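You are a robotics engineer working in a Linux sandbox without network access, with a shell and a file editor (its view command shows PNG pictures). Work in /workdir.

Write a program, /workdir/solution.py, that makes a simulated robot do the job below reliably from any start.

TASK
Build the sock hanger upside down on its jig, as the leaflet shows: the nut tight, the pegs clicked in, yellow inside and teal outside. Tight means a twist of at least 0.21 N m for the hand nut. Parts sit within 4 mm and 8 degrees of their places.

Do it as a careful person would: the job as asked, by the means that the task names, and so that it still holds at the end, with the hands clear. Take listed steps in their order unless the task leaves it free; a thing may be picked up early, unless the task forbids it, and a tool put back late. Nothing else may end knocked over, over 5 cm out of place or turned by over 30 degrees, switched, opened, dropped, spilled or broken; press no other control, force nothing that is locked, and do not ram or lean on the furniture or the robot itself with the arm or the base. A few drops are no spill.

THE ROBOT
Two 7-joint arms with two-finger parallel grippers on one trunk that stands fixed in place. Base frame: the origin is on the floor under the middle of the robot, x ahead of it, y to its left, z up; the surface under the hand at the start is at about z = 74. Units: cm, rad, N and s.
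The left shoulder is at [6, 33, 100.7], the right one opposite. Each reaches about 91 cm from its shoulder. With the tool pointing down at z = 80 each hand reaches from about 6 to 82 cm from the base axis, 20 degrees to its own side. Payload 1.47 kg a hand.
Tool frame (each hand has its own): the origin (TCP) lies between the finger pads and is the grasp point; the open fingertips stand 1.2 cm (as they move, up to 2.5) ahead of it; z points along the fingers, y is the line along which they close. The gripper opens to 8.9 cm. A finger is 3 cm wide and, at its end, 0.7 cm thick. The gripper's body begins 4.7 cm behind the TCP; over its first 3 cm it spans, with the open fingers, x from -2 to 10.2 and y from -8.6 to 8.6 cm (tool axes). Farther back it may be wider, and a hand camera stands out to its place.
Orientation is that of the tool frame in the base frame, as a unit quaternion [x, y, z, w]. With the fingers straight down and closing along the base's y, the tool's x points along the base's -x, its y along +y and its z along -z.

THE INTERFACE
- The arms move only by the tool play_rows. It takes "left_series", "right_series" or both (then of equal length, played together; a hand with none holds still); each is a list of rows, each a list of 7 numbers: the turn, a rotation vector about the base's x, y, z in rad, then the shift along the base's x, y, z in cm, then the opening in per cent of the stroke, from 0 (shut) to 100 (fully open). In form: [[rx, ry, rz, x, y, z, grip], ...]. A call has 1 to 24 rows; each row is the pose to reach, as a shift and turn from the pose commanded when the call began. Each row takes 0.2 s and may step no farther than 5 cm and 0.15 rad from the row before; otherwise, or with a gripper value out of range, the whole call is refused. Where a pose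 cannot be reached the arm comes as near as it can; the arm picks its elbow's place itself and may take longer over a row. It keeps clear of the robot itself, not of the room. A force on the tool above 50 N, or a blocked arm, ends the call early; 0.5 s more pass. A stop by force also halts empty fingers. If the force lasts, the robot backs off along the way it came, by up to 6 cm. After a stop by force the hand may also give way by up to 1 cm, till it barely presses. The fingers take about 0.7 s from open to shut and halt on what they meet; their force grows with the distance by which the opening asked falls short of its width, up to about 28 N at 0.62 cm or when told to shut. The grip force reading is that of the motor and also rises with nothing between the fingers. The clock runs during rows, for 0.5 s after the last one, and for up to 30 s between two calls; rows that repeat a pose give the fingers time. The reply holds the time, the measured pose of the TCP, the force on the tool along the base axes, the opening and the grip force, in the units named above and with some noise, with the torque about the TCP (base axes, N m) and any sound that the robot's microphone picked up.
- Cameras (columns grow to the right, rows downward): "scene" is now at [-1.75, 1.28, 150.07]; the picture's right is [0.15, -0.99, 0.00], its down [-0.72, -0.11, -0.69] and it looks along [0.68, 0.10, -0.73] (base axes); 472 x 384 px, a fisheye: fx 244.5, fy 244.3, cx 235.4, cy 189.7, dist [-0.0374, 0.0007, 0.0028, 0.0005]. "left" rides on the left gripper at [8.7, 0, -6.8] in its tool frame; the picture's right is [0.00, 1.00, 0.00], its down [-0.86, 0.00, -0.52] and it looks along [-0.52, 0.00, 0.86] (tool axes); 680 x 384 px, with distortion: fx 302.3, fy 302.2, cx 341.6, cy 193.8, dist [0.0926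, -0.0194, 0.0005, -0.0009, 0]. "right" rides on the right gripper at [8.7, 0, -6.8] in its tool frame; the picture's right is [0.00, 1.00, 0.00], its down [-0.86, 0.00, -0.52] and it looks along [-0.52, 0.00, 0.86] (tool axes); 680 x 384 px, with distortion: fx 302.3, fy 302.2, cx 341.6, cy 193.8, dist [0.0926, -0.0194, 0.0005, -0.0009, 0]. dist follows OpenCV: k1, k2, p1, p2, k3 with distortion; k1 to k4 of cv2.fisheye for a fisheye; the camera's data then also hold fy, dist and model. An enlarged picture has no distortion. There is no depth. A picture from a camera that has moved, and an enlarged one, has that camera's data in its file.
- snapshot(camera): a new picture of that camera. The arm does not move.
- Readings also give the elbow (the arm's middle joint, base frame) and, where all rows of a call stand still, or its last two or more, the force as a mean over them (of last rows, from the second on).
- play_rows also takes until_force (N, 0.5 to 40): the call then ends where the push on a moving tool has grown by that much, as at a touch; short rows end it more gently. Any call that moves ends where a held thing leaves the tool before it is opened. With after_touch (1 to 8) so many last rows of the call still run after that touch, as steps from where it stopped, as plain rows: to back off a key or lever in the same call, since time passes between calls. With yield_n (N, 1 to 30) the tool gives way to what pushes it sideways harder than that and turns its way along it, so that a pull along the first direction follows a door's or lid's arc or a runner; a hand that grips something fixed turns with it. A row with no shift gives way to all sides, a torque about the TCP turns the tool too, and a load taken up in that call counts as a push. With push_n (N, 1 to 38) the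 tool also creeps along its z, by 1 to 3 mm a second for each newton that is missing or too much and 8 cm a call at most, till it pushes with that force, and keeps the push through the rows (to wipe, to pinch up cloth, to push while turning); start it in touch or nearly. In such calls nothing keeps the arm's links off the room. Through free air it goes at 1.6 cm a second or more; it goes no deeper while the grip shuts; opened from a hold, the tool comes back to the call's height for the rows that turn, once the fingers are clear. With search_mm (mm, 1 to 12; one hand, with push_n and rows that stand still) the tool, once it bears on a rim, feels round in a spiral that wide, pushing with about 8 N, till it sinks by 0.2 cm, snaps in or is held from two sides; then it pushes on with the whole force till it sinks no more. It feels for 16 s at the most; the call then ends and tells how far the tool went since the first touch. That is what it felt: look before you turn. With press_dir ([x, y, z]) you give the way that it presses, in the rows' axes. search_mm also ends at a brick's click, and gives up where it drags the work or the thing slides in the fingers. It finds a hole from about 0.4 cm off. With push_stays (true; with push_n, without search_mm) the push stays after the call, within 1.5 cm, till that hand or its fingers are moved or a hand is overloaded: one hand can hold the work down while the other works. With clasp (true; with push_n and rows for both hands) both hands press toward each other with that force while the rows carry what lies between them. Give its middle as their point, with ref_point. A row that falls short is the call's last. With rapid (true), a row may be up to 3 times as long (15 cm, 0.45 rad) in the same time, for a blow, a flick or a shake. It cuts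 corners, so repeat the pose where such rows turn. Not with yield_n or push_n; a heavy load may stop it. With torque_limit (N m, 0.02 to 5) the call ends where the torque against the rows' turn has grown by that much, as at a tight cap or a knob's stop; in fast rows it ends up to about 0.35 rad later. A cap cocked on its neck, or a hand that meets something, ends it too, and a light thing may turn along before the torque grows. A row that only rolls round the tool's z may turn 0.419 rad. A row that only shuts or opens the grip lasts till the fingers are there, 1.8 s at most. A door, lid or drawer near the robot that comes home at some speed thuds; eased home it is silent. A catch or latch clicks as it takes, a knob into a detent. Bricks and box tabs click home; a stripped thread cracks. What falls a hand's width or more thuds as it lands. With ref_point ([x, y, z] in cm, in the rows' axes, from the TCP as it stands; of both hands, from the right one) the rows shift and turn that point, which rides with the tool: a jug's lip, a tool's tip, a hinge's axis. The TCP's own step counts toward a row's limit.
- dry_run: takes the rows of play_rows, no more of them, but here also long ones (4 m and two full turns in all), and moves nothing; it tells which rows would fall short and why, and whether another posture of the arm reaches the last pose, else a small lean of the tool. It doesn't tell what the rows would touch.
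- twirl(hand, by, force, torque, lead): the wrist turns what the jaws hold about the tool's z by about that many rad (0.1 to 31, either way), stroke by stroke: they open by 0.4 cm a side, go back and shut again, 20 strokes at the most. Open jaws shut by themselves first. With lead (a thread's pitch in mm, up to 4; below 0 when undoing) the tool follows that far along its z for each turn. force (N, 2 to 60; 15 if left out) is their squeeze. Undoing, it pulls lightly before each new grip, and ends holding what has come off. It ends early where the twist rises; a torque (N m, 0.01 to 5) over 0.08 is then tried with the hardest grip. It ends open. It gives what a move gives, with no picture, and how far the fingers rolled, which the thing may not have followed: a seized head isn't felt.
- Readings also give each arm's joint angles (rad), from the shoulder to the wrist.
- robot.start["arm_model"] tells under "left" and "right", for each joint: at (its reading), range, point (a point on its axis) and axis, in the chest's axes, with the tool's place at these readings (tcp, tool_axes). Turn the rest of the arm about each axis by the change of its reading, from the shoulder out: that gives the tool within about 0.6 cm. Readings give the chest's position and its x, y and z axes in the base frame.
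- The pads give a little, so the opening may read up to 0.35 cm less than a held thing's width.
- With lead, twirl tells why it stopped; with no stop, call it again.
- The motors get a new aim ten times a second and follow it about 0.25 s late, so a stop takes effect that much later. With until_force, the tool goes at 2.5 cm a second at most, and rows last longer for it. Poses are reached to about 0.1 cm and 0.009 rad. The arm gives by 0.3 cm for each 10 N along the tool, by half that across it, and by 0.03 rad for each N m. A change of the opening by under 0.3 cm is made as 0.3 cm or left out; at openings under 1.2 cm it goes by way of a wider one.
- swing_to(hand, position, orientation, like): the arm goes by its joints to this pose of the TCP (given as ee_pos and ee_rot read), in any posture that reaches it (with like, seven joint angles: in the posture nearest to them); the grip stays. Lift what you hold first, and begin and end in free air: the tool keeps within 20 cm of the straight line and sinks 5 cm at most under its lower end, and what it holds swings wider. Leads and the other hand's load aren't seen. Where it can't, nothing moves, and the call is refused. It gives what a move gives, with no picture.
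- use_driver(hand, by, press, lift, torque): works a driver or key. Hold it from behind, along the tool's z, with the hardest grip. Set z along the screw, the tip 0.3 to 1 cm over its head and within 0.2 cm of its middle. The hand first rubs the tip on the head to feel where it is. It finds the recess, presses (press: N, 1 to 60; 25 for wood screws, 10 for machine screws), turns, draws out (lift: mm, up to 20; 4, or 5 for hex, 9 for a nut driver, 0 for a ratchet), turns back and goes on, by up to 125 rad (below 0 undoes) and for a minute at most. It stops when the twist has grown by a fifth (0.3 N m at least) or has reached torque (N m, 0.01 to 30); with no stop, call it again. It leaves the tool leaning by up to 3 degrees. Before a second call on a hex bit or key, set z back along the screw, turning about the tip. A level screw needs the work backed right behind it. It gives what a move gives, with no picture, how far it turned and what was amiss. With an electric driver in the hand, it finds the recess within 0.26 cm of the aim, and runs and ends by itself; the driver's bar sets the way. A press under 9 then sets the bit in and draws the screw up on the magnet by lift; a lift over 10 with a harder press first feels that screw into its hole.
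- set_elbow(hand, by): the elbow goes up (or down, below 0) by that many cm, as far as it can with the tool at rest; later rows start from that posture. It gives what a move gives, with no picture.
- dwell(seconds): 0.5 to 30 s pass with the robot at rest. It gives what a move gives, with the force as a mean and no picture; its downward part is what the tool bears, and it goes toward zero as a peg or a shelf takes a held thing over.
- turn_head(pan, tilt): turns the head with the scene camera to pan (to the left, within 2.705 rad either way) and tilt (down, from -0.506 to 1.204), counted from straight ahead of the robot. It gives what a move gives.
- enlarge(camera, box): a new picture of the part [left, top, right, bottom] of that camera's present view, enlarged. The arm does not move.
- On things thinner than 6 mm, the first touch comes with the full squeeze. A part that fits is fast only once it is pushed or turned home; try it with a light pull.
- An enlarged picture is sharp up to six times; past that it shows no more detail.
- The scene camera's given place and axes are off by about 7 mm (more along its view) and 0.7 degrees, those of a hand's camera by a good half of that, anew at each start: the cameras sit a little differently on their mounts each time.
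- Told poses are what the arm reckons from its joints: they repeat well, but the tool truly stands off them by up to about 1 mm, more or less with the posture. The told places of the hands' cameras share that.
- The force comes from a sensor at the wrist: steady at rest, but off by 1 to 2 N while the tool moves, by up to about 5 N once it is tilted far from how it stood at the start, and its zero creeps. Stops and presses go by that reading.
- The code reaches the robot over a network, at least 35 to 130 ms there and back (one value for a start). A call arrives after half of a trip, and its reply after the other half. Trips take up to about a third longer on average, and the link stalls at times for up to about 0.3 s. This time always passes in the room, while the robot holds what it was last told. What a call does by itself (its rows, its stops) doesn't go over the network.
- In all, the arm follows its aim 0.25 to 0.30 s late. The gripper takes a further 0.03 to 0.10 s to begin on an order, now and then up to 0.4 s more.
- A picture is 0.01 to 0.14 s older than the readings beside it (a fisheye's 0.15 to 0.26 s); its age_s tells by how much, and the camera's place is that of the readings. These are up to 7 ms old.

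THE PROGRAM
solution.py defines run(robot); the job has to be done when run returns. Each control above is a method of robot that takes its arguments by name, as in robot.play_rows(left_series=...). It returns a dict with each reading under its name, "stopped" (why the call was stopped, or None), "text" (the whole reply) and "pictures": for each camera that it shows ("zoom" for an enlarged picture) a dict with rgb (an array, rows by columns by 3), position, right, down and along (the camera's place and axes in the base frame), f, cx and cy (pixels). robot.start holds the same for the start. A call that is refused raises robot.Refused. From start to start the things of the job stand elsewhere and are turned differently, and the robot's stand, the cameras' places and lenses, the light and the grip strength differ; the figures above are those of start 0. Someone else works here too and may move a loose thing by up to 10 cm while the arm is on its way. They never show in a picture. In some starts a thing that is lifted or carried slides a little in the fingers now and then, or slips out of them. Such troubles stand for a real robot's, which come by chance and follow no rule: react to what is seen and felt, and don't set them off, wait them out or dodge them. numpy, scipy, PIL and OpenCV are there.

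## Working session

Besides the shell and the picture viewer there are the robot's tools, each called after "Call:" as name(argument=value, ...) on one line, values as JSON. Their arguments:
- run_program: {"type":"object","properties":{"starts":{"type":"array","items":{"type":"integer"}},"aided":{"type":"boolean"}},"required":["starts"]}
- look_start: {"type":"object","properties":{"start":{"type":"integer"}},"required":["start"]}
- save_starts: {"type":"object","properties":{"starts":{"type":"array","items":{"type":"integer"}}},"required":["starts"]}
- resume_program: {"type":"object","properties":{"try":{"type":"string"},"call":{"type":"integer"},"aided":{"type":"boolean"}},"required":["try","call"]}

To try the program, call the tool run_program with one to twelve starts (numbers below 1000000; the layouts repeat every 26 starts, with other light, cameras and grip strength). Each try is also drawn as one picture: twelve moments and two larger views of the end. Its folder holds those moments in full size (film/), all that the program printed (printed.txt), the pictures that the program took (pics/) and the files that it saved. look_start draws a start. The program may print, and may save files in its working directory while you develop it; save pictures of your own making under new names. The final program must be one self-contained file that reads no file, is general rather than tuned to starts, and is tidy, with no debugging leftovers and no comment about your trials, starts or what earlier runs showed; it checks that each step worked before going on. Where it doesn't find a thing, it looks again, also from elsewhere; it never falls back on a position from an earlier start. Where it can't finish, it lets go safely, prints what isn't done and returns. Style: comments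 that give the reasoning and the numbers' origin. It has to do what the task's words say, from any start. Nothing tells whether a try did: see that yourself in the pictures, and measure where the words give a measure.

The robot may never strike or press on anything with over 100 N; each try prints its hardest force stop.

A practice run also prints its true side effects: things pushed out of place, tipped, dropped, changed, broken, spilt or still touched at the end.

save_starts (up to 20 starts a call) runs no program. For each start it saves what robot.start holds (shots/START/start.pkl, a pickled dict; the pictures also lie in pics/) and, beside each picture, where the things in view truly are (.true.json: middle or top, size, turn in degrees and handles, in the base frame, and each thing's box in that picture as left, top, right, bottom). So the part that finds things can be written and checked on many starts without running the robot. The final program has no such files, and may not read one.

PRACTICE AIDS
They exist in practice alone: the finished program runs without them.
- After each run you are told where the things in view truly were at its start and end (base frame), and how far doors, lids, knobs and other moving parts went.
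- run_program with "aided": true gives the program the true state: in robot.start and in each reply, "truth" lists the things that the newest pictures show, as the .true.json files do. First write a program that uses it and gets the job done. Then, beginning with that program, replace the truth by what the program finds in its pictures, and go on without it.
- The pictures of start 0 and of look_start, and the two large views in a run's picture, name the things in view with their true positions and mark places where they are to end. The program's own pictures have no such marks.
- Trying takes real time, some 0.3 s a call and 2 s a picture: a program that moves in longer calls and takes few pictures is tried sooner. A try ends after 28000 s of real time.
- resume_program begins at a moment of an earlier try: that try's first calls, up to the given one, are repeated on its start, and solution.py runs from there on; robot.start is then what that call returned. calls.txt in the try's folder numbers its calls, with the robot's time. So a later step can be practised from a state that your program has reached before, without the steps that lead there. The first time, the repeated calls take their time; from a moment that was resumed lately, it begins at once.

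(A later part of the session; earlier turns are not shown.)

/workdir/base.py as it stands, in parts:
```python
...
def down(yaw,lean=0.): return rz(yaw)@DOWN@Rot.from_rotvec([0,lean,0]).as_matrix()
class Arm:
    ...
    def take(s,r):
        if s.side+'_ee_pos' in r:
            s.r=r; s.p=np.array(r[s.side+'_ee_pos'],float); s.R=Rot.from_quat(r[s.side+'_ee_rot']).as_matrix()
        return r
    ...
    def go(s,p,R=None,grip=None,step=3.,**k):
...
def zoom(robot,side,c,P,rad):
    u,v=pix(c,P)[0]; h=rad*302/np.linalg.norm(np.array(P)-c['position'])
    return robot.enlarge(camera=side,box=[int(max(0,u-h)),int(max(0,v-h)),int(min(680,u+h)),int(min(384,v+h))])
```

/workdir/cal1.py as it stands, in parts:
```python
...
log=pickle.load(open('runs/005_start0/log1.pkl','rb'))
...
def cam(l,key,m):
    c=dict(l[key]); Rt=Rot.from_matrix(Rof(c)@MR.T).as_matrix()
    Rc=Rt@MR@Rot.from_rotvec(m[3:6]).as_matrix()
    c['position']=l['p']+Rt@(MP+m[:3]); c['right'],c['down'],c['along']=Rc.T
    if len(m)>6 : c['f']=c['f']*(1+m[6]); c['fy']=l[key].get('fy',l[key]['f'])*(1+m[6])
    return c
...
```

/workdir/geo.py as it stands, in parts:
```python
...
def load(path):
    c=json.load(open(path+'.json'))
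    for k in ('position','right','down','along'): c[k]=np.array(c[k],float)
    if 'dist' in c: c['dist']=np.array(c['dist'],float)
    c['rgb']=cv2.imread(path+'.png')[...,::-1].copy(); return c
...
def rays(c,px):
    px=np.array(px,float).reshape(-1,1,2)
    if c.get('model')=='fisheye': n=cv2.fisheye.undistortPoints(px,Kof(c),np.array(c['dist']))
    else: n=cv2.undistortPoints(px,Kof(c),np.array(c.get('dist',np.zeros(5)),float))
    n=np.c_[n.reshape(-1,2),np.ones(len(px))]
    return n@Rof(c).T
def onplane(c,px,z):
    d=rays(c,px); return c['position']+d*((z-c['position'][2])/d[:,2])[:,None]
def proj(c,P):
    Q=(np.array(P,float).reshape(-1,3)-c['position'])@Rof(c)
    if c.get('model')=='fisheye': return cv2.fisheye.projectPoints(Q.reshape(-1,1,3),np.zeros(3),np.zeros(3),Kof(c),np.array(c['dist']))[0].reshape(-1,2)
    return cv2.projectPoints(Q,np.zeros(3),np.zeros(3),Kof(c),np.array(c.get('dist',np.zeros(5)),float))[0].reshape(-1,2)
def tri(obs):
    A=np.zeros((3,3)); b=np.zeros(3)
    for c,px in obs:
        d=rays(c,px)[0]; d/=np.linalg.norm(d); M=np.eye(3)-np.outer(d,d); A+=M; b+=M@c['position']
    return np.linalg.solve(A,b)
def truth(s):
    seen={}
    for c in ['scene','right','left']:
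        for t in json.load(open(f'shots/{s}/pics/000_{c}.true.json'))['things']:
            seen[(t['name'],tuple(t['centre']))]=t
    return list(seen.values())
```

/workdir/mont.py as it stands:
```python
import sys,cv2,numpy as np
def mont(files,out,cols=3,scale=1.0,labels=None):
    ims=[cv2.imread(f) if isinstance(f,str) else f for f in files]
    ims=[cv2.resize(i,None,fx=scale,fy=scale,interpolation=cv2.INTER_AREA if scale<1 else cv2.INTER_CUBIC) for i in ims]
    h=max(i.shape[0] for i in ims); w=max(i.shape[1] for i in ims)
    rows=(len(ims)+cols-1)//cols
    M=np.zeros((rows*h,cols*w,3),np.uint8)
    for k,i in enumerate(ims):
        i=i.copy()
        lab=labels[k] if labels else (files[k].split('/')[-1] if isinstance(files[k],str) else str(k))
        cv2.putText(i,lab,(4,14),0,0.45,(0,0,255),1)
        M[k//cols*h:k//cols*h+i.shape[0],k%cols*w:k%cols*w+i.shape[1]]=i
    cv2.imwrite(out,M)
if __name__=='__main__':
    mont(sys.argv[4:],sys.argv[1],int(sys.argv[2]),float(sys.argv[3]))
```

View /workdir/my/m.png

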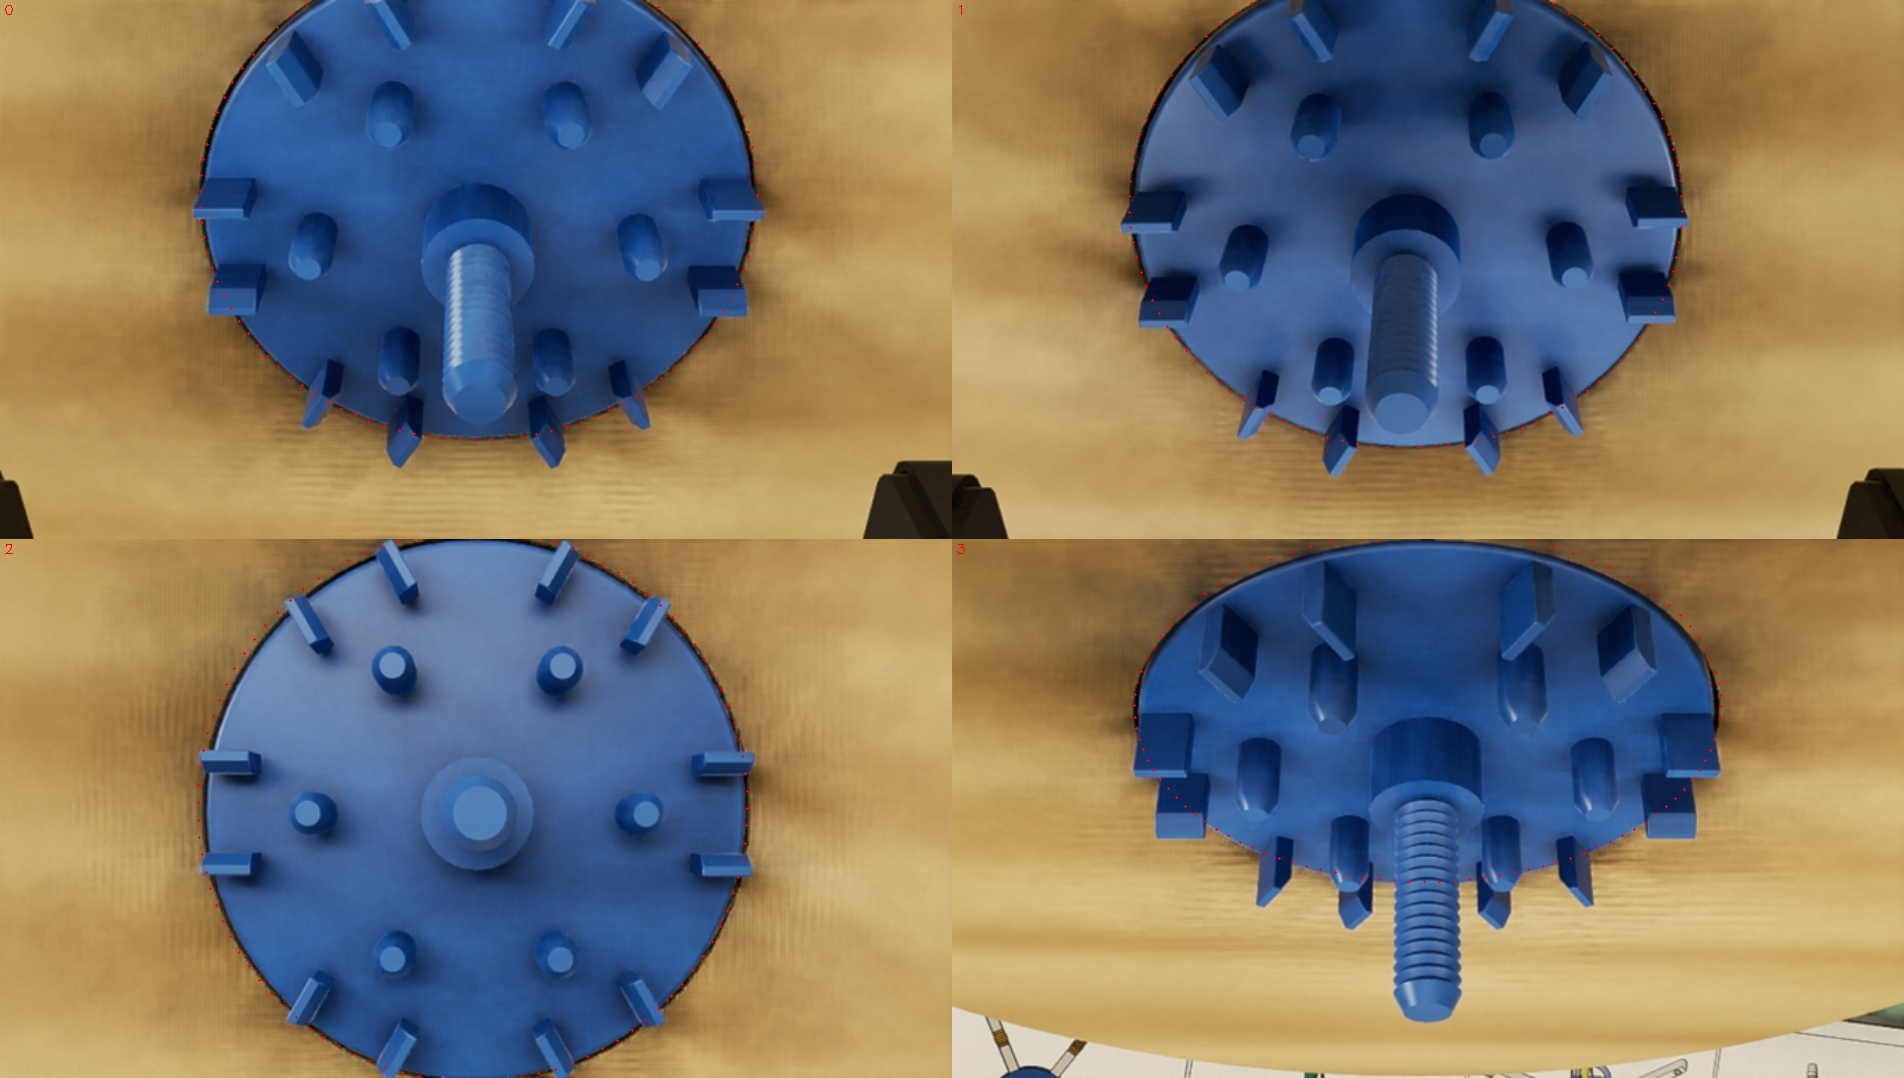

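```bash
cd /workdir; cat > t.py <<'E'
from cal1 import *
x=np.load('my/cal0.npy')
C=lambda i,k='z':cam(log[i],k,x[6:])
def U(p,off,s=1.4): return (np.array(p)-off+.5)/s-.5
v0=[(388,134),(571,135),(648,269),(555,382),(398,381),(309,268),(481,404)]
v3=[(1487,394),(1330,395),(1236,280),(1311,146),(1492,145),(1574,277),(1401,411)]
v8=[(392,665),(562,665),(646,814),(560,959),(392,959),(308,813),(480,813)]
P=[]
for a,b,c in zip(v0,v3,v8):
    p=tri([(C(0),U(a,(0,0))),(C(3),U(b,(952,0)))]); P.append(p)
    print(p.round(2),np.linalg.norm(p[:2]-x[:2]).round(3),np.degrees(np.arctan2(p[1]-x[1],p[0]-x[0])).round(1), onplane(C(8),U(c,(0,539)),p[2]).round(2))
zp=np.mean([p[2] for p in P[:6]])
def d(i,a,b,off,z): return np.linalg.norm(onplane(C(i),U(a,off),z)-onplane(C(i),U(b,off),z)).round(3)
print('pin dia',d(8,(372,670),(417,670),(0,539),zp-.4),'top',d(8,(380,665),(405,665),(0,539),zp))
print('stud top',d(8,(454,813),(507,813),(0,539),P[6][2]),'dia',d(8,(443,813),(517,813),(0,539),P[6][2]-.4))
for n,a,b in [('rib top outer',(194,212),(1681,307)),('rib top inner',(251,212),(1625,307)),('rib2',(209,311),(1688,218))]:
    print(n,(tri([(C(0),U(a,(0,0))),(C(3),U(b,(952,0)))])-[*x[:2],0]).round(2))
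print('rib gap',d(8,(230,775),(230,853),(0,539),82.4),d(8,(230,764),(230,864),(0,539),82.7))
print('boss',d(8,(421,813),(533,813),(0,539),83.0))
# bar
z=C(10); H=onplane(z,[U(p,(646,1098),.95) for p in [(705,1269),(943,1288),(1183,1307),(677,1267),(1230,1311)]],75.4); print(H.round(2),np.linalg.norm(H-H[0],axis=1).round(2))
for a,b in [((689,1269),(721,1271)),((931,1287),(955,1289)),((922,1286),(964,1290))]: print(np.linalg.norm(np.diff(onplane(z,[U(a,(646,1098),.95),U(b,(646,1098),.95)],75.4),axis=0)).round(3))
# peg
R=lambda i:cam(log[i],'z',np.zeros(6))
for n,a,b in [('top',(329,266),(974,313)),('pivot',(329,148),(974,166)),('leverL',(293,102),(937,63)),('leverR',(364,101),(1013,63)),('collar',(328,113),(975,50))]:
    print(n,tri([(R(15),U(a,(0,0),.95)),(R(16),U(b,(646,0),.95))]).round(2))
z=R(19)
for a,b in [((951,532),(1029,532)),((865,520),(1117,520))]: print('nut',np.linalg.norm(np.diff(onplane(z,[U(a,(646,366),.95),U(b,(646,366),.95)],75.4),axis=0)).round(3), onplane(z,U((990,532),(646,366),.95),75.4))
# fingers (tool frame; corner at x=1.5)
for i,pts,off in [(22,[(742,807),(781,807),(794,817),(1161,817),(1174,808),(1214,808),(813,945),(1141,945)],(646,732)),(24,[(238,1161),(273,1161),(287,1170),(375,1170),(389,1161),(424,1161),(185,1246),(477,1248)],(0,1098)),(25,[(935,1164),(969,1164),(985,1164),(1019,1164),(977,1174),(884,1250),(1070,1252)],(646,1098))]:
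    z=R(i); l=log[i]
    dd=rays(z,[U(p,off,.95) for p in pts])@l['R']; o=l['R'].T@(z['position']-l['p'])
    print(l['r']['right_grip_width'],(o+dd*((1.5-o[0])/dd[:,0])[:,None])[:,1:].round(2).tolist())
E
python3 t.py
```

```text
[48.63 -2.32 82.87] 2.713 -149.2 [[48.7  -2.25 82.87]]
[48.62  0.39 82.88] 2.685 150.6 [[48.67  0.44 82.88]]
[50.95  1.77 82.86] 2.697 90.1 [[51.01  1.82 82.86]]
[53.28  0.42 82.79] 2.681 30.1 [[53.36  0.49 82.79]]
[53.29 -2.29 82.78] 2.693 -30.3 [[53.39 -2.23 82.78]]
[50.99 -3.65 82.84] 2.728 -89.5 [[51.05 -3.58 82.84]]
[51.   -0.96 86.22] 0.054 -40.8 [[51.04 -0.9  86.22]]
pin dia 0.729 top 0.396
stud top 0.693 dia 0.993
rib top outer [-0.78 -4.58 82.49]
rib top inner [-0.79 -3.66 82.48]
rib2 [ 1.   -4.48 82.64]
rib gap 1.272 1.605
boss 1.775
[[38.18 15.47 75.4 ]
 [38.66 21.27 75.4 ]
 [39.15 27.32 75.4 ]
 [38.13 14.8  75.4 ]
 [39.26 28.53 75.4 ]] [ 0.    5.82 11.89  0.67 13.1 ]
0.771
0.597
1.046
top [ 39.86 -26.1   81.82]
pivot [ 38.77 -25.69  78.97]
leverL [ 38.48 -26.47  76.36]
leverR [ 39.04 -24.87  76.37]
collar [ 39.36 -25.89  75.53]
nut 1.05 [[ 62.89518312 -19.52711152  75.4       ]]
nut 3.376 [[ 62.89518312 -19.52711152  75.4       ]]
5.28 [[-3.48, 2.33], [-2.88, 2.33], [-2.63, 2.08], [2.89, 2.08], [3.14, 2.29], [3.75, 2.29], [-1.91, -0.39], [2.11, -0.4]]
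1.28 [[-1.33, 2.63], [-0.78, 2.63], [-0.55, 2.4], [0.8, 2.4], [1.04, 2.62], [1.59, 2.62], [-1.87, 0.74], [2.08, 0.69]]
0.0 [[-0.53, 2.55], [0.0, 2.55], [0.25, 2.55], [0.78, 2.54], [0.12, 2.3], [-1.14, 0.66], [1.35, 0.62]]
```

Call:
save_starts(starts=[26,31,35,52,57,1005])

```text
shots/26: start.pkl, pics/000_scene.true.json, pics/000_right.true.json, pics/000_left.true.json
shots/31: start.pkl, pics/000_scene.true.json, pics/000_right.true.json, pics/000_left.true.json
shots/35: start.pkl, pics/000_scene.true.json, pics/000_right.true.json, pics/000_left.true.json
shots/52: start.pkl, pics/000_scene.true.json, pics/000_right.true.json, pics/000_left.true.json
shots/57: start.pkl, pics/000_scene.true.json, pics/000_right.true.json, pics/000_left.true.json
shots/1005: start.pkl, pics/000_scene.true.json, pics/000_right.true.json, pics/000_left.true.json
```

```bash
cd /workdir; cat > lay2.py <<'E'
from geo import *
import matplotlib; matplotlib.use('Agg')
E
python3 lay2.py; cat > lay2.py <<'E'
from geo import *
from mont import mont
out={}
for s in list(range(26))+[26,31,35,52,57,1005]:
    c=load(f'shots/{s}/pics/000_scene'); rgb=c['rgb'].astype(float)
    m=(rgb[...,2]>1.4*rgb[...,0])&(rgb[...,2]>1.2*rgb[...,1])&(rgb[...,2]>50)
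    n,l,st,ce=cv2.connectedComponentsWithStats(m.astype(np.uint8))
    best=None
    for k in range(1,n):
        P=onplane(c,ce[k],82.0)[0]; a=np.linspace(0,6.28,40); q=proj(c,P+10*np.c_[np.cos(a),np.sin(a),0*a]).astype(int)
        if q.min()<0 or q[:,0].max()>471 or q[:,1].max()>383 or st[k,4]<100: continue
        v=rgb[q[:,1],q[:,0]]; sc=np.mean((v[:,0]>v[:,1])&(v[:,0]>1.3*v[:,2]))
        if best is None or sc>best[0]: best=(sc,P)
    H=best[1][:2]; T=truth(s); out[s]=(H,T)
    S=[np.array([6,33]),np.array([6,-33])]
    print(s,'hub',H.round(1),[round(np.linalg.norm(H-q)) for q in S],'|',' '.join('%s(r%.0f L%.0f R%.0f a%.0f)'%(t['name'][:6],np.linalg.norm(t['centre'][:2]-H),np.linalg.norm(t['centre'][:2]-S[0]),np.linalg.norm(t['centre'][:2]-S[1]),t['yaw']%180) for t in T if 'peg' not in t['name'] and (np.linalg.norm(t['centre'][:2]-H)<22 or min(np.linalg.norm(t['centre'][:2]-q) for q in S)>69)))
pickle.dump(out,open('my/lay.pkl','wb'))
ims=[]
for s in range(26):
    H,T=out[s]; im=np.full((300,380,3),255,np.uint8); k=3
    f=lambda p:(int((H[1]+62-p[1])*k),int((H[0]+45-p[0])*k))
    cv2.circle(im,f(H),int(15.5*k),(0,150,200),1)
    for sy in(33,-33): cv2.circle(im,f((6,sy)),71*k,(0,0,255),1)
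    for t in T:
        p=np.array(t['centre'][:2]); u=np.array([np.cos(np.radians(t['yaw'])),np.sin(np.radians(t['yaw']))])
        if 'arm' in t['name']: cv2.line(im,f(p-6.85*u),f(p+6.85*u),(0,0,0),3); cv2.circle(im,f(p-6.85*u),3,(255,0,255),-1)
        else: cv2.circle(im,f(p),int(t['size'][0]/2*k),{'lo':(255,0,0),'ha':(0,0,255),'ye':(0,200,200),'te':(150,150,0)}[t['name'][:2]],-1)
    ims.append(im[:230])
mont(ims,'my/m.png',5,1,[str(s) for s in range(26)])
for a,b in[(0,26),(0,52),(5,31),(5,57),(9,35),(17,1005)]: print(a,b,[t['centre'][:2] for t in out[a][1][:3]],[t['centre'][:2] for t in out[b][1][:3]])
E
python3 lay2.py
```

```text
0 hub [50.9 -0.3] [56, 56] | lockin(r46 L101 R75 a52)
1 hub [45.8 -1.2] [52, 51] | hanger(r20 L45 R67 a116)
2 hub [61.2  4.3] [62, 67] | hanger(r17 L54 R76 a176) hanger(r20 L43 R65 a92) hanger(r28 L70 R93 a96) lockin(r41 L98 R74 a163)
3 hub [40.4 -5.8] [52, 44] | hanger(r21 L42 R61 a63)
4 hub [45.4  0.5] [51, 52] | hanger(r21 L33 R61 a1)
5 hub [59.6 -0.9] [63, 63] | hanger(r39 L83 R101 a84) hanger(r23 L84 R82 a79) lockin(r27 L89 R72 a135)
6 hub [51.1 -5.4] [59, 53] | hanger(r19 L50 R65 a177) hanger(r22 L38 R54 a129) hanger(r19 L66 R72 a86)
7 hub [61.8 -5.8] [68, 62] | hanger(r22 L48 R63 a110) hanger(r40 L74 R97 a125) hanger(r27 L75 R87 a57) hanger(r20 L61 R75 a152) lockin(r21 L88 R68 a172)
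8 hub [61.7 -6.9] [69, 62] | hanger(r21 L58 R73 a71) hanger(r28 L70 R86 a101) hanger(r36 L76 R94 a79) lockin(r41 L107 R77 a179) hand n(r16 L79 R56 a97)
9 hub [46.  40.3] [41, 84] | hanger(r19 L59 R92 a81) lockin(r42 L71 R78 a38)
10 hub [46.8  4.4] [50, 55] | 
11 hub [52.2  0.1] [57, 57] | hanger(r17 L73 R70 a96) hanger(r20 L62 R76 a155)
12 hub [45.8 -1.4] [53, 51] | hanger(r18 L45 R64 a6)
13 hub [61.1 -2.3] [65, 63] | hanger(r20 L62 R78 a167) hanger(r22 L80 R85 a105) lockin(r30 L94 R73 a21)
14 hub [ 59.9 -11.6] [70, 58] | hanger(r20 L51 R57 a56) hanger(r37 L80 R92 a47) lockin(r24 L94 R72 a101) hand n(r18 L86 R62 a122)
15 hub [ 46.8 -11.1] [60, 46] | hanger(r17 L75 R60 a93) hanger(r18 L55 R61 a159)
16 hub [50.9 -5. ] [59, 53] | 
17 hub [50.4 10.5] [50, 62] | hanger(r19 L42 R75 a25) hanger(r21 L66 R82 a110)
18 hub [61.1  4.8] [62, 67] | hanger(r18 L60 R81 a3) hanger(r21 L44 R70 a129) hanger(r39 L77 R104 a55) hanger(r25 L72 R91 a68) lockin(r32 L90 R71 a29)
19 hub [60.  -6.2] [67, 60] | hanger(r17 L55 R45 a94) hanger(r22 L47 R61 a85) hanger(r34 L85 R94 a15) lockin(r33 L98 R70 a72) hand n(r22 L67 R41 a116)
20 hub [60.2  4.5] [61, 66] | hanger(r20 L61 R82 a98) hanger(r32 L71 R96 a165) hanger(r20 L71 R86 a126) hand n(r36 L96 R82 a171)
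21 hub [ 62.5 -11.2] [72, 61] | hanger(r22 L53 R62 a113) hanger(r18 L69 R74 a3) hanger(r33 L72 R87 a165) lockin(r46 L113 R76 a50)
22 hub [ 46.3 -11.4] [60, 46] | hanger(r19 L73 R64 a64)
23 hub [45.4 18.9] [42, 65] | hand n(r17 L35 R49 a19)
24 hub [56.9  3.5] [59, 63] | hanger(r21 L39 R62 a59) hanger(r22 L48 R74 a58) hanger(r39 L71 R99 a29) hand n(r18 L77 R70 a29)
25 hub [45.2  4.8] [48, 54] | hanger(r20 L29 R59 a158) hanger(r21 L51 R75 a141) hand n(r20 L68 R61 a173)
26 hub [50.8  0.1] [56, 56] | hanger(r22 L54 R75 a142) lockin(r46 L101 R75 a52)
31 hub [62.3 -0.7] [66, 65] | hanger(r37 L83 R101 a84) hanger(r20 L84 R82 a79) lockin(r25 L89 R72 a135)
35 hub [44.9 39.6] [39, 82] | hanger(r20 L59 R92 a81) lockin(r42 L71 R78 a38)
52 hub [51.4 -1.1] [57, 56] | lockin(r45 L101 R75 a52)
57 hub [61.1 -1.5] [65, 63] | hanger(r38 L83 R101 a84) hanger(r21 L84 R82 a79) lockin(r26 L89 R72 a135)
1005 hub [50.5  9.3] [50, 61] | hanger(r20 L42 R75 a25) hanger(r21 L66 R82 a110)
0 26 [[38.6, 21.5], [47.0, 23.8], [70.8, 32.1]] [[38.6, 21.5], [47.0, 23.8], [70.8, 32.1]]
0 52 [[38.6, 21.5], [47.0, 23.8], [70.8, 32.1]] [[38.6, 21.5], [47.0, 23.8], [70.8, 32.1]]
5 31 [[43.6, 34.6], [89.0, 24.5], [82.4, -2.6]] [[43.6, 34.6], [89.0, 24.5], [82.4, -2.6]]
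5 57 [[43.6, 34.6], [89.0, 24.5], [82.4, -2.6]] [[43.6, 34.6], [89.0, 24.5], [82.4, -2.6]]
9 35 [[35.3, 69.9], [42.5, 67.3], [50.1, 63.6]] [[35.3, 69.9], [42.5, 67.3], [50.1, 63.6]]
17 1005 [[57.2, 42.4], [35.6, 33.5], [72.3, 37.9]] [[57.2, 42.4], [35.6, 33.5], [72.3, 37.9]]Traceback (most recent call last):
  File "/workdir/lay2.py", line 2, in <module>
    import matplotlib; matplotlib.use('Agg')
    ^^^^^^^^^^^^^^^^^
ModuleNotFoundError: No module named 'matplotlib'
```

View /workdir/my/m.png

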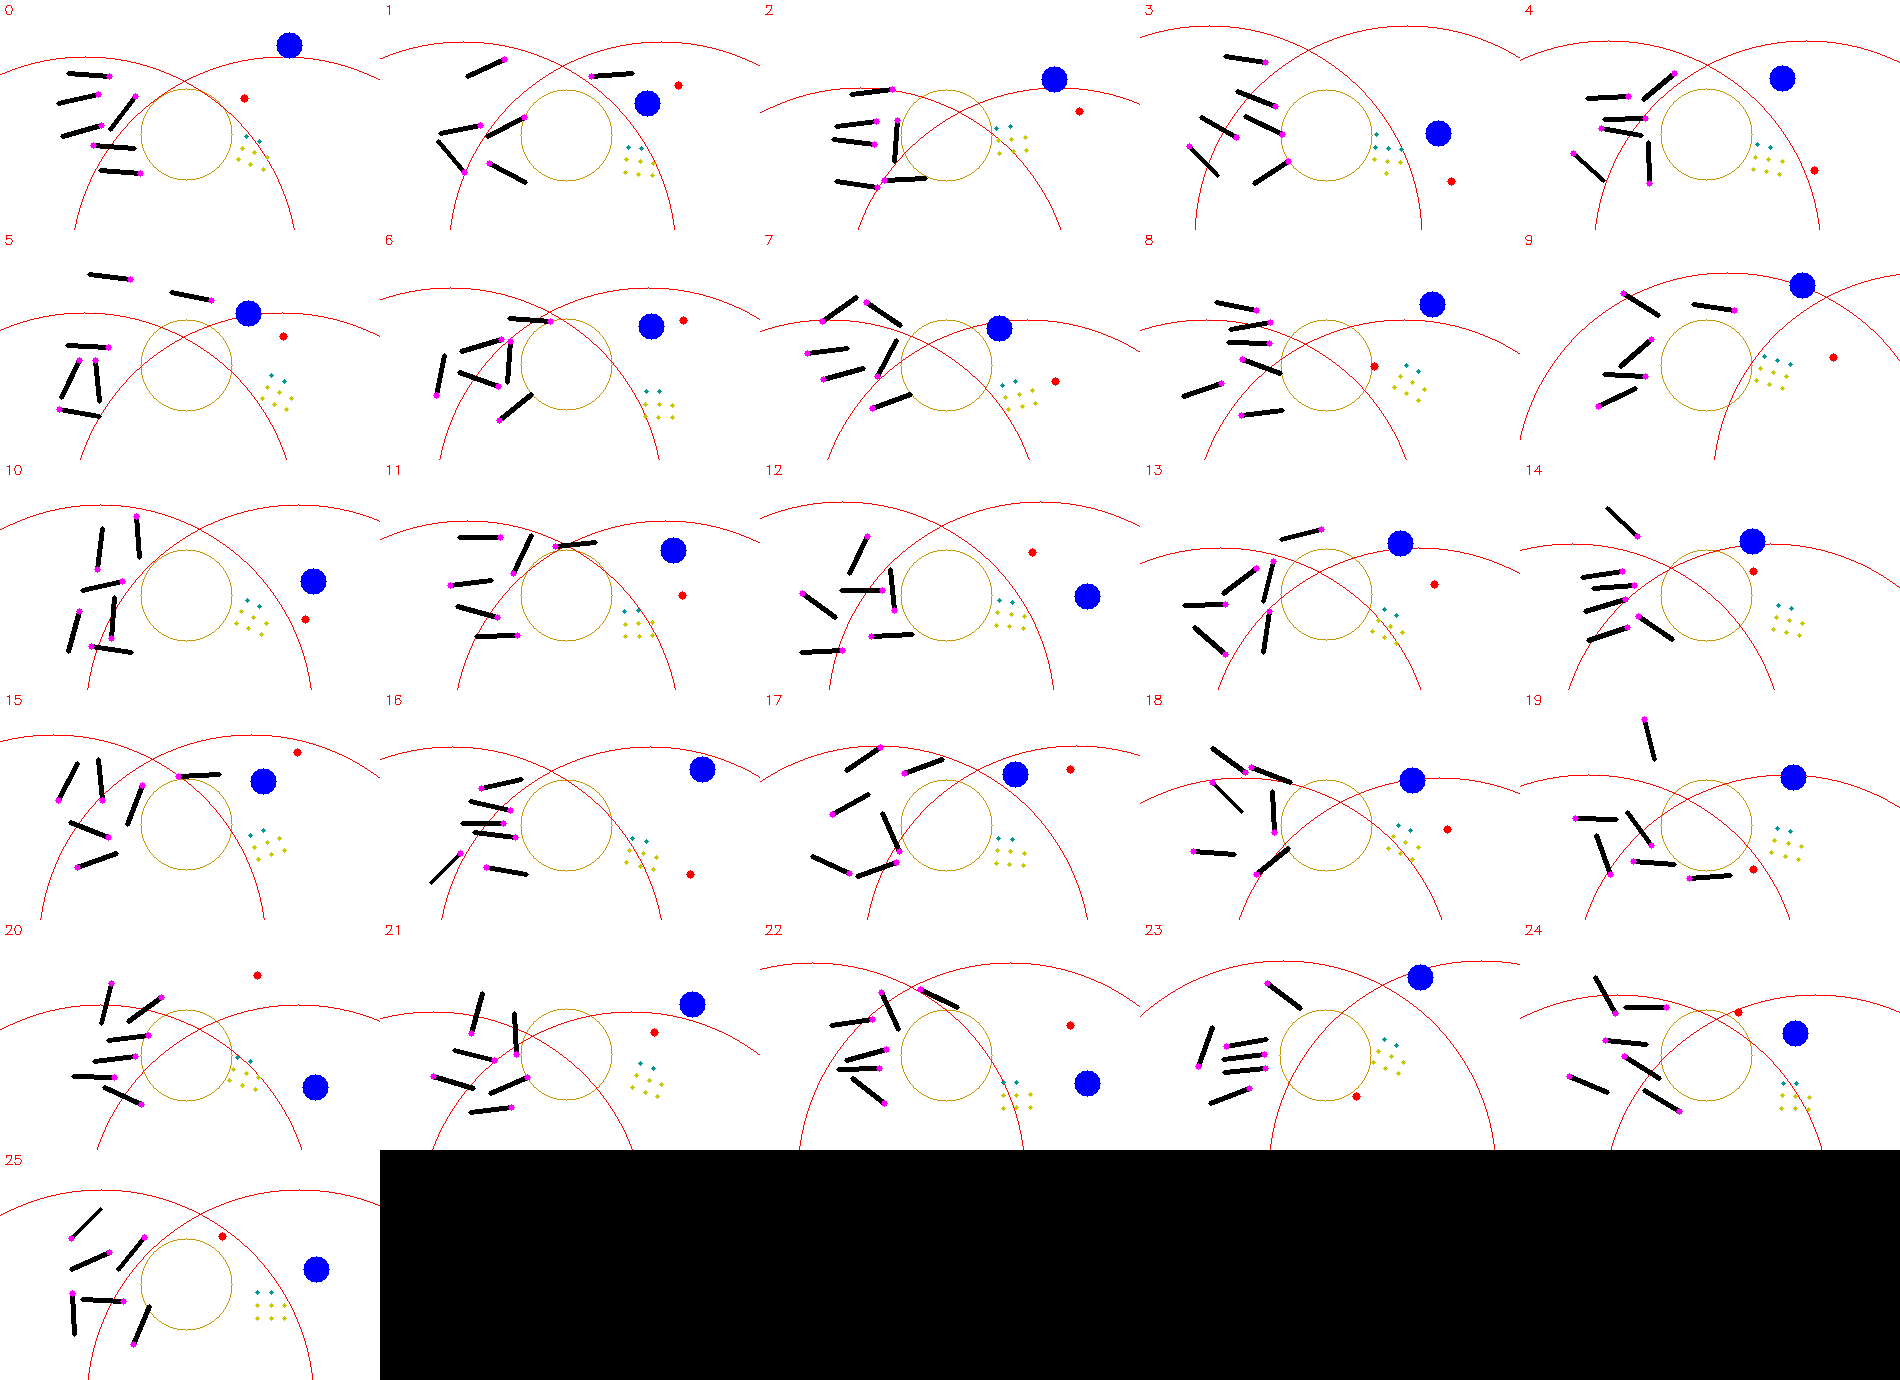

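```bash
cd /workdir; cat >> base.py <<'E'
def pixs(c,P):
    Q=(np.array(P,float).reshape(-1,3)-c['position'])@np.stack([c['right'],c['down'],c['along']],1)
    K=np.array([[c['f'],0,c['cx']],[0,c.get('fy',c['f']),c['cy']],[0,0,1.]])
    return cv2.fisheye.projectPoints(Q.reshape(-1,1,3),np.zeros(3),np.zeros(3),K,np.array(c['dist']))[0].reshape(-1,2)
def swing(A,p,R):
    return A.take(A.robot.swing_to(hand=A.side,position=[float(v) for v in p],orientation=Rot.from_matrix(R).as_quat().tolist()))
E
cat > ex1.py <<'E'
def run(robot):
    L=Arm(robot,'left'); Rr=Arm(robot,'right')
    log=[]; sc=robot.start['pictures']['scene']
    def shot(A,P,h):
        u,v=pixs(sc,P)[0]
        z=robot.enlarge(camera='scene',box=[int(u-h),int(v-h),int(u+h),int(v+h)])['pictures']['zoom']
        log.append(dict(side=A.side,p=A.p,R=A.R,r=A.r,z=z))
    def snap(A):
        log.append(dict(side=A.side,p=A.p,R=A.R,r=A.r,c=robot.snapshot(camera=A.side)['pictures'][A.side]))
    Rr.go([40,-45,105],down(-0.5))
    P=np.array([45,-3,102.]); v=P-sc['position']; v/=np.linalg.norm(v)
    z=np.array([0,-1.,0]); z-=v*(z@v); z/=np.linalg.norm(z)
    R=np.stack([v,np.cross(z,v),z],1)
    print(swing(L,P,R)['text'])
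    for g in (100,60,30,14):
        L.go(P,R,grip=g); shot(L,P-6*z,48)
    shot(L,P-18*z,90)
    x=np.cross(z,v); R=np.stack([x,np.cross(z,x),z],1)
    if R[2,0]<0: R=R@np.diag([-1,-1,1])
    print(swing(L,P,R)['text'])
    shot(L,P-6*z+3*R[:,0],48); shot(L,P-18*z,90)
    R=np.stack([-v,np.cross(z,-v),z],1)
    print(swing(L,P,R)['text']); shot(L,P-6*z,48)
    swing(L,[45,30,105],down(0.5))
    shot(L,[80,0,85],65)
    for p,yaw,lean in [([55,30,90],-1.57+6.28,-0.5),([68,30,95],-1.3+6.28,-0.5),([50,5,105],0,-0.6)]:
        swing(L,p,down(yaw,lean)); snap(L)
    swing(L,[45,30,105],down(0.5))
    for p,yaw,lean in [([60,-35,88],1.57,-0.5),([70,-35,100],1.3,-0.3),([72,-35,84],0,-0.3)]:
        swing(Rr,p,down(yaw,lean)); snap(Rr)
    log[-1]['z']=zoom(robot,'right',log[-1]['c'],[80.6,-34.9,74.8],4)['pictures']['zoom']
    pickle.dump(log,open('log2.pkl','wb'))
E
cat base.py ex1.py > solution.py
```

```text
(no output)
```

Call:
run_program(starts=[0], aided=true)

```text
start 0: the program ran to its end; ended at 44 s after 32 calls; force stops 0; side effects: none; picture: runs/007_start0/film.png
truly, at the start (base frame, cm): hanger arm middle [38.6, 21.5, 74.7], turned 85.0 degrees; hanger arm middle [47.0, 23.8, 74.7], turned -94.0 degrees; hanger arm middle [70.8, 32.1, 74.7], turned 86.0 degrees; hanger arm middle [52.3, 34.4, 74.7], turned 106.0 degrees; hanger arm middle [63.0, 35.4, 74.7], turned 103.0 degrees; hanger arm middle [58.3, 20.6, 74.7], turned 142.0 degrees; locking disc middle [80.6, -34.9, 74.8], turned 52.0 degrees; hand nut middle [63.2, -19.8, 74.7], turned -114.0 degrees; yellow swivel peg middle [42.6, -17.7, 78.3], turned -110.0 degrees; yellow swivel peg middle [41.0, -21.9, 78.3], turned -110.0 degrees; yellow swivel peg middle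 [39.5, -26.1, 78.3], turned -110.0 degrees; yellow swivel peg middle [46.5, -19.1, 78.3], turned -110.0 degrees; yellow swivel peg middle [45.0, -23.3, 78.3], turned -110.0 degrees; yellow swivel peg middle [43.4, -27.6, 78.3], turned -110.0 degrees; teal swivel peg middle [50.5, -20.6, 78.3], turned -110.0 degrees; teal swivel peg middle [48.9, -24.8, 78.3], turned -110.0 degrees
truly, at the end (base frame, cm): hanger arm middle [38.6, 21.5, 74.7], turned 85.0 degrees; hanger arm middle [47.0, 23.8, 74.7], turned -94.0 degrees; hanger arm middle [70.8, 32.1, 74.7], turned 86.0 degrees; hanger arm middle [52.3, 34.4, 74.7], turned 106.0 degrees; hanger arm middle [63.0, 35.4, 74.7], turned 103.0 degrees; hanger arm middle [58.3, 20.6, 74.7], turned 142.0 degrees; locking disc middle [80.6, -34.9, 74.8], turned 52.0 degrees; hand nut middle [63.2, -19.8, 74.7], turned -114.0 degrees; yellow swivel peg middle [42.6, -17.7, 78.3], turned -110.0 degrees; yellow swivel peg middle [41.0, -21.9, 78.3], turned -110.0 degrees; yellow swivel peg middle [39.5, -26.1, 78.3], turned -110.0 degrees; yellow swivel peg middle [43.4, -27.6, 78.3], turned -110.0 degrees; teal swivel peg middle [47.4, -29.0, 78.3], turned -110.0 degrees; teal swivel peg middle [54.4, -22.0, 78.3], turned -110.0 degrees; peg holder middle [47.0, -24.1, 74.8], turned -110.0 degrees; leaflet middle [84.5, -1.6, 87.3], turned -108.0 degrees
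t: 5.8
left_ee_pos: [45.06, -2.97, 101.93]
left_ee_rot: [0.642, 0.253, -0.295, 0.661]
left_contact_force: [-0.4, 0.0, 1.5]
left_ft_torque: [0.26, -0.01, 0.07]
left_grip_width: 8.89
left_grasp_force: 0.0
left_joint angles: [0.155, 0.161, 0.147, 2.311, 1.787, 1.433, -0.127]
left_elbow: [15.61, 30.7, 128.79]
right_ee_pos: [40.0, -44.98, 105.04]
right_ee_rot: [0.246, 0.969, 0.001, 0.0]
right_contact_force: [0.1, -0.1, 0.0]
right_ft_torque: [0.02, 0.01, 0.0]
right_grip_width: 8.89
right_grasp_force: 0.1
right_joint angles: [0.974, -0.831, -0.901, 2.15, -0.616, 1.585, -2.386]
right_elbow: [-1.48, -51.4, 122.89]
chest position: [0.01, -0.02, 100.71]
chest axes: [[1.0, 0.0, 0.0], [0.0, 1.0, 0.0], [0.0, 0.0, 1.0]]
head pan, tilt: [0.15, 0.815]
t: 14.5
left_ee_pos: [45.07, -2.98, 102.04]
left_ee_rot: [0.632, -0.275, 0.259, 0.676]
left_contact_force: [-0.2, -0.2, 1.6]
left_ft_torque: [0.28, -0.01, 0.04]
left_grip_width: 1.21
left_grasp_force: 0.0
left_joint angles: [0.168, 0.159, 0.133, 2.311, 1.791, 1.435, -1.698]
left_elbow: [15.5, 30.69, 128.79]
right_ee_pos: [40.0, -44.98, 105.04]
right_ee_rot: [0.246, 0.969, 0.001, 0.0]
right_contact_force: [0.0, 0.0, 0.0]
right_ft_torque: [0.0, 0.0, 0.0]
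right_grip_width: 8.89
right_grasp_force: 0.1
right_joint angles: [0.974, -0.831, -0.901, 2.15, -0.616, 1.585, -2.386]
right_elbow: [-1.48, -51.4, 122.89]
chest position: [0.02, -0.02, 100.71]
chest axes: [[1.0, 0.0, -0.0001], [0.0, 1.0, 0.0], [0.0001, 0.0, 1.0]]
head pan, tilt: [0.15, 0.815]
t: 17.8
left_ee_pos: [44.98, -3.04, 102.01]
left_ee_rot: [0.255, -0.642, 0.66, 0.295]
left_contact_force: [-0.1, -0.3, 1.6]
left_ft_torque: [0.26, -0.02, 0.0]
left_grip_width: 1.21
left_grasp_force: 0.1
left_joint angles: [-1.55, -0.672, 1.709, 2.361, 2.178, 1.993, -3.06]
left_elbow: [10.8, 14.08, 123.18]
right_ee_pos: [40.0, -44.98, 105.04]
right_ee_rot: [0.246, 0.969, 0.001, 0.0]
right_contact_force: [-0.1, -0.3, -0.1]
right_ft_torque: [0.05, -0.01, 0.0]
right_grip_width: 8.89
right_grasp_force: 0.0
right_joint angles: [0.974, -0.831, -0.901, 2.15, -0.616, 1.585, -2.386]
right_elbow: [-1.48, -51.4, 122.89]
chest position: [0.01, -0.02, 100.71]
chest axes: [[1.0, 0.0, 0.0], [0.0, 1.0, 0.0], [0.0, 0.0, 1.0]]
head pan, tilt: [0.15, 0.815]
```

```bash
cd /workdir; cat > t.py <<'E'
from geo import *
from mont import mont
import glob
log=pickle.load(open(sorted(glob.glob('runs/*'))[-1]+'/log2.pkl','rb'))
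ims=[]
for i in range(8):
    l=log[i]; ax=0 if i in(5,6) else 1; k=20 if i not in(4,6) else 10; n=240
    a,b=np.meshgrid(np.arange(-n,n)/k,(np.arange(-n,n))/k-(7 if k==20 else 18))
    Q=np.zeros((a.size,3)); Q[:,ax]=a.ravel(); Q[:,2]=b.ravel()
    px=proj(l['z'],l['p']+Q@l['R'].T).reshape(*a.shape,2).astype(np.float32)
    im=cv2.remap((255*(l['z']['rgb'][...,::-1]/255.)**0.7).astype(np.uint8),px,None,cv2.INTER_CUBIC)
    for t in range(-40,24,2 if k==20 else 4):
        cv2.line(im,(n+t*k,0),(n+t*k,2*n),(0,0,255) if t==0 else (255,200,0),1); y=int(n+(t+(7 if k==20 else 18))*k); cv2.line(im,(0,y),(2*n,y),(0,0,255) if t==0 else (255,200,0),1)
    ims.append(im)
mont(ims,'my/m.png',4,1,[str(l['r']['left_grip_width']) for l in log[:8]])
mont([l.get('c',l.get('z'))['rgb'][...,::-1].copy() for l in log[8:]]+[log[-1]['z']['rgb'][...,::-1].copy()],'my/m2.png',3,0.95)
E
python3 t.py
```

```text
(no output)
```

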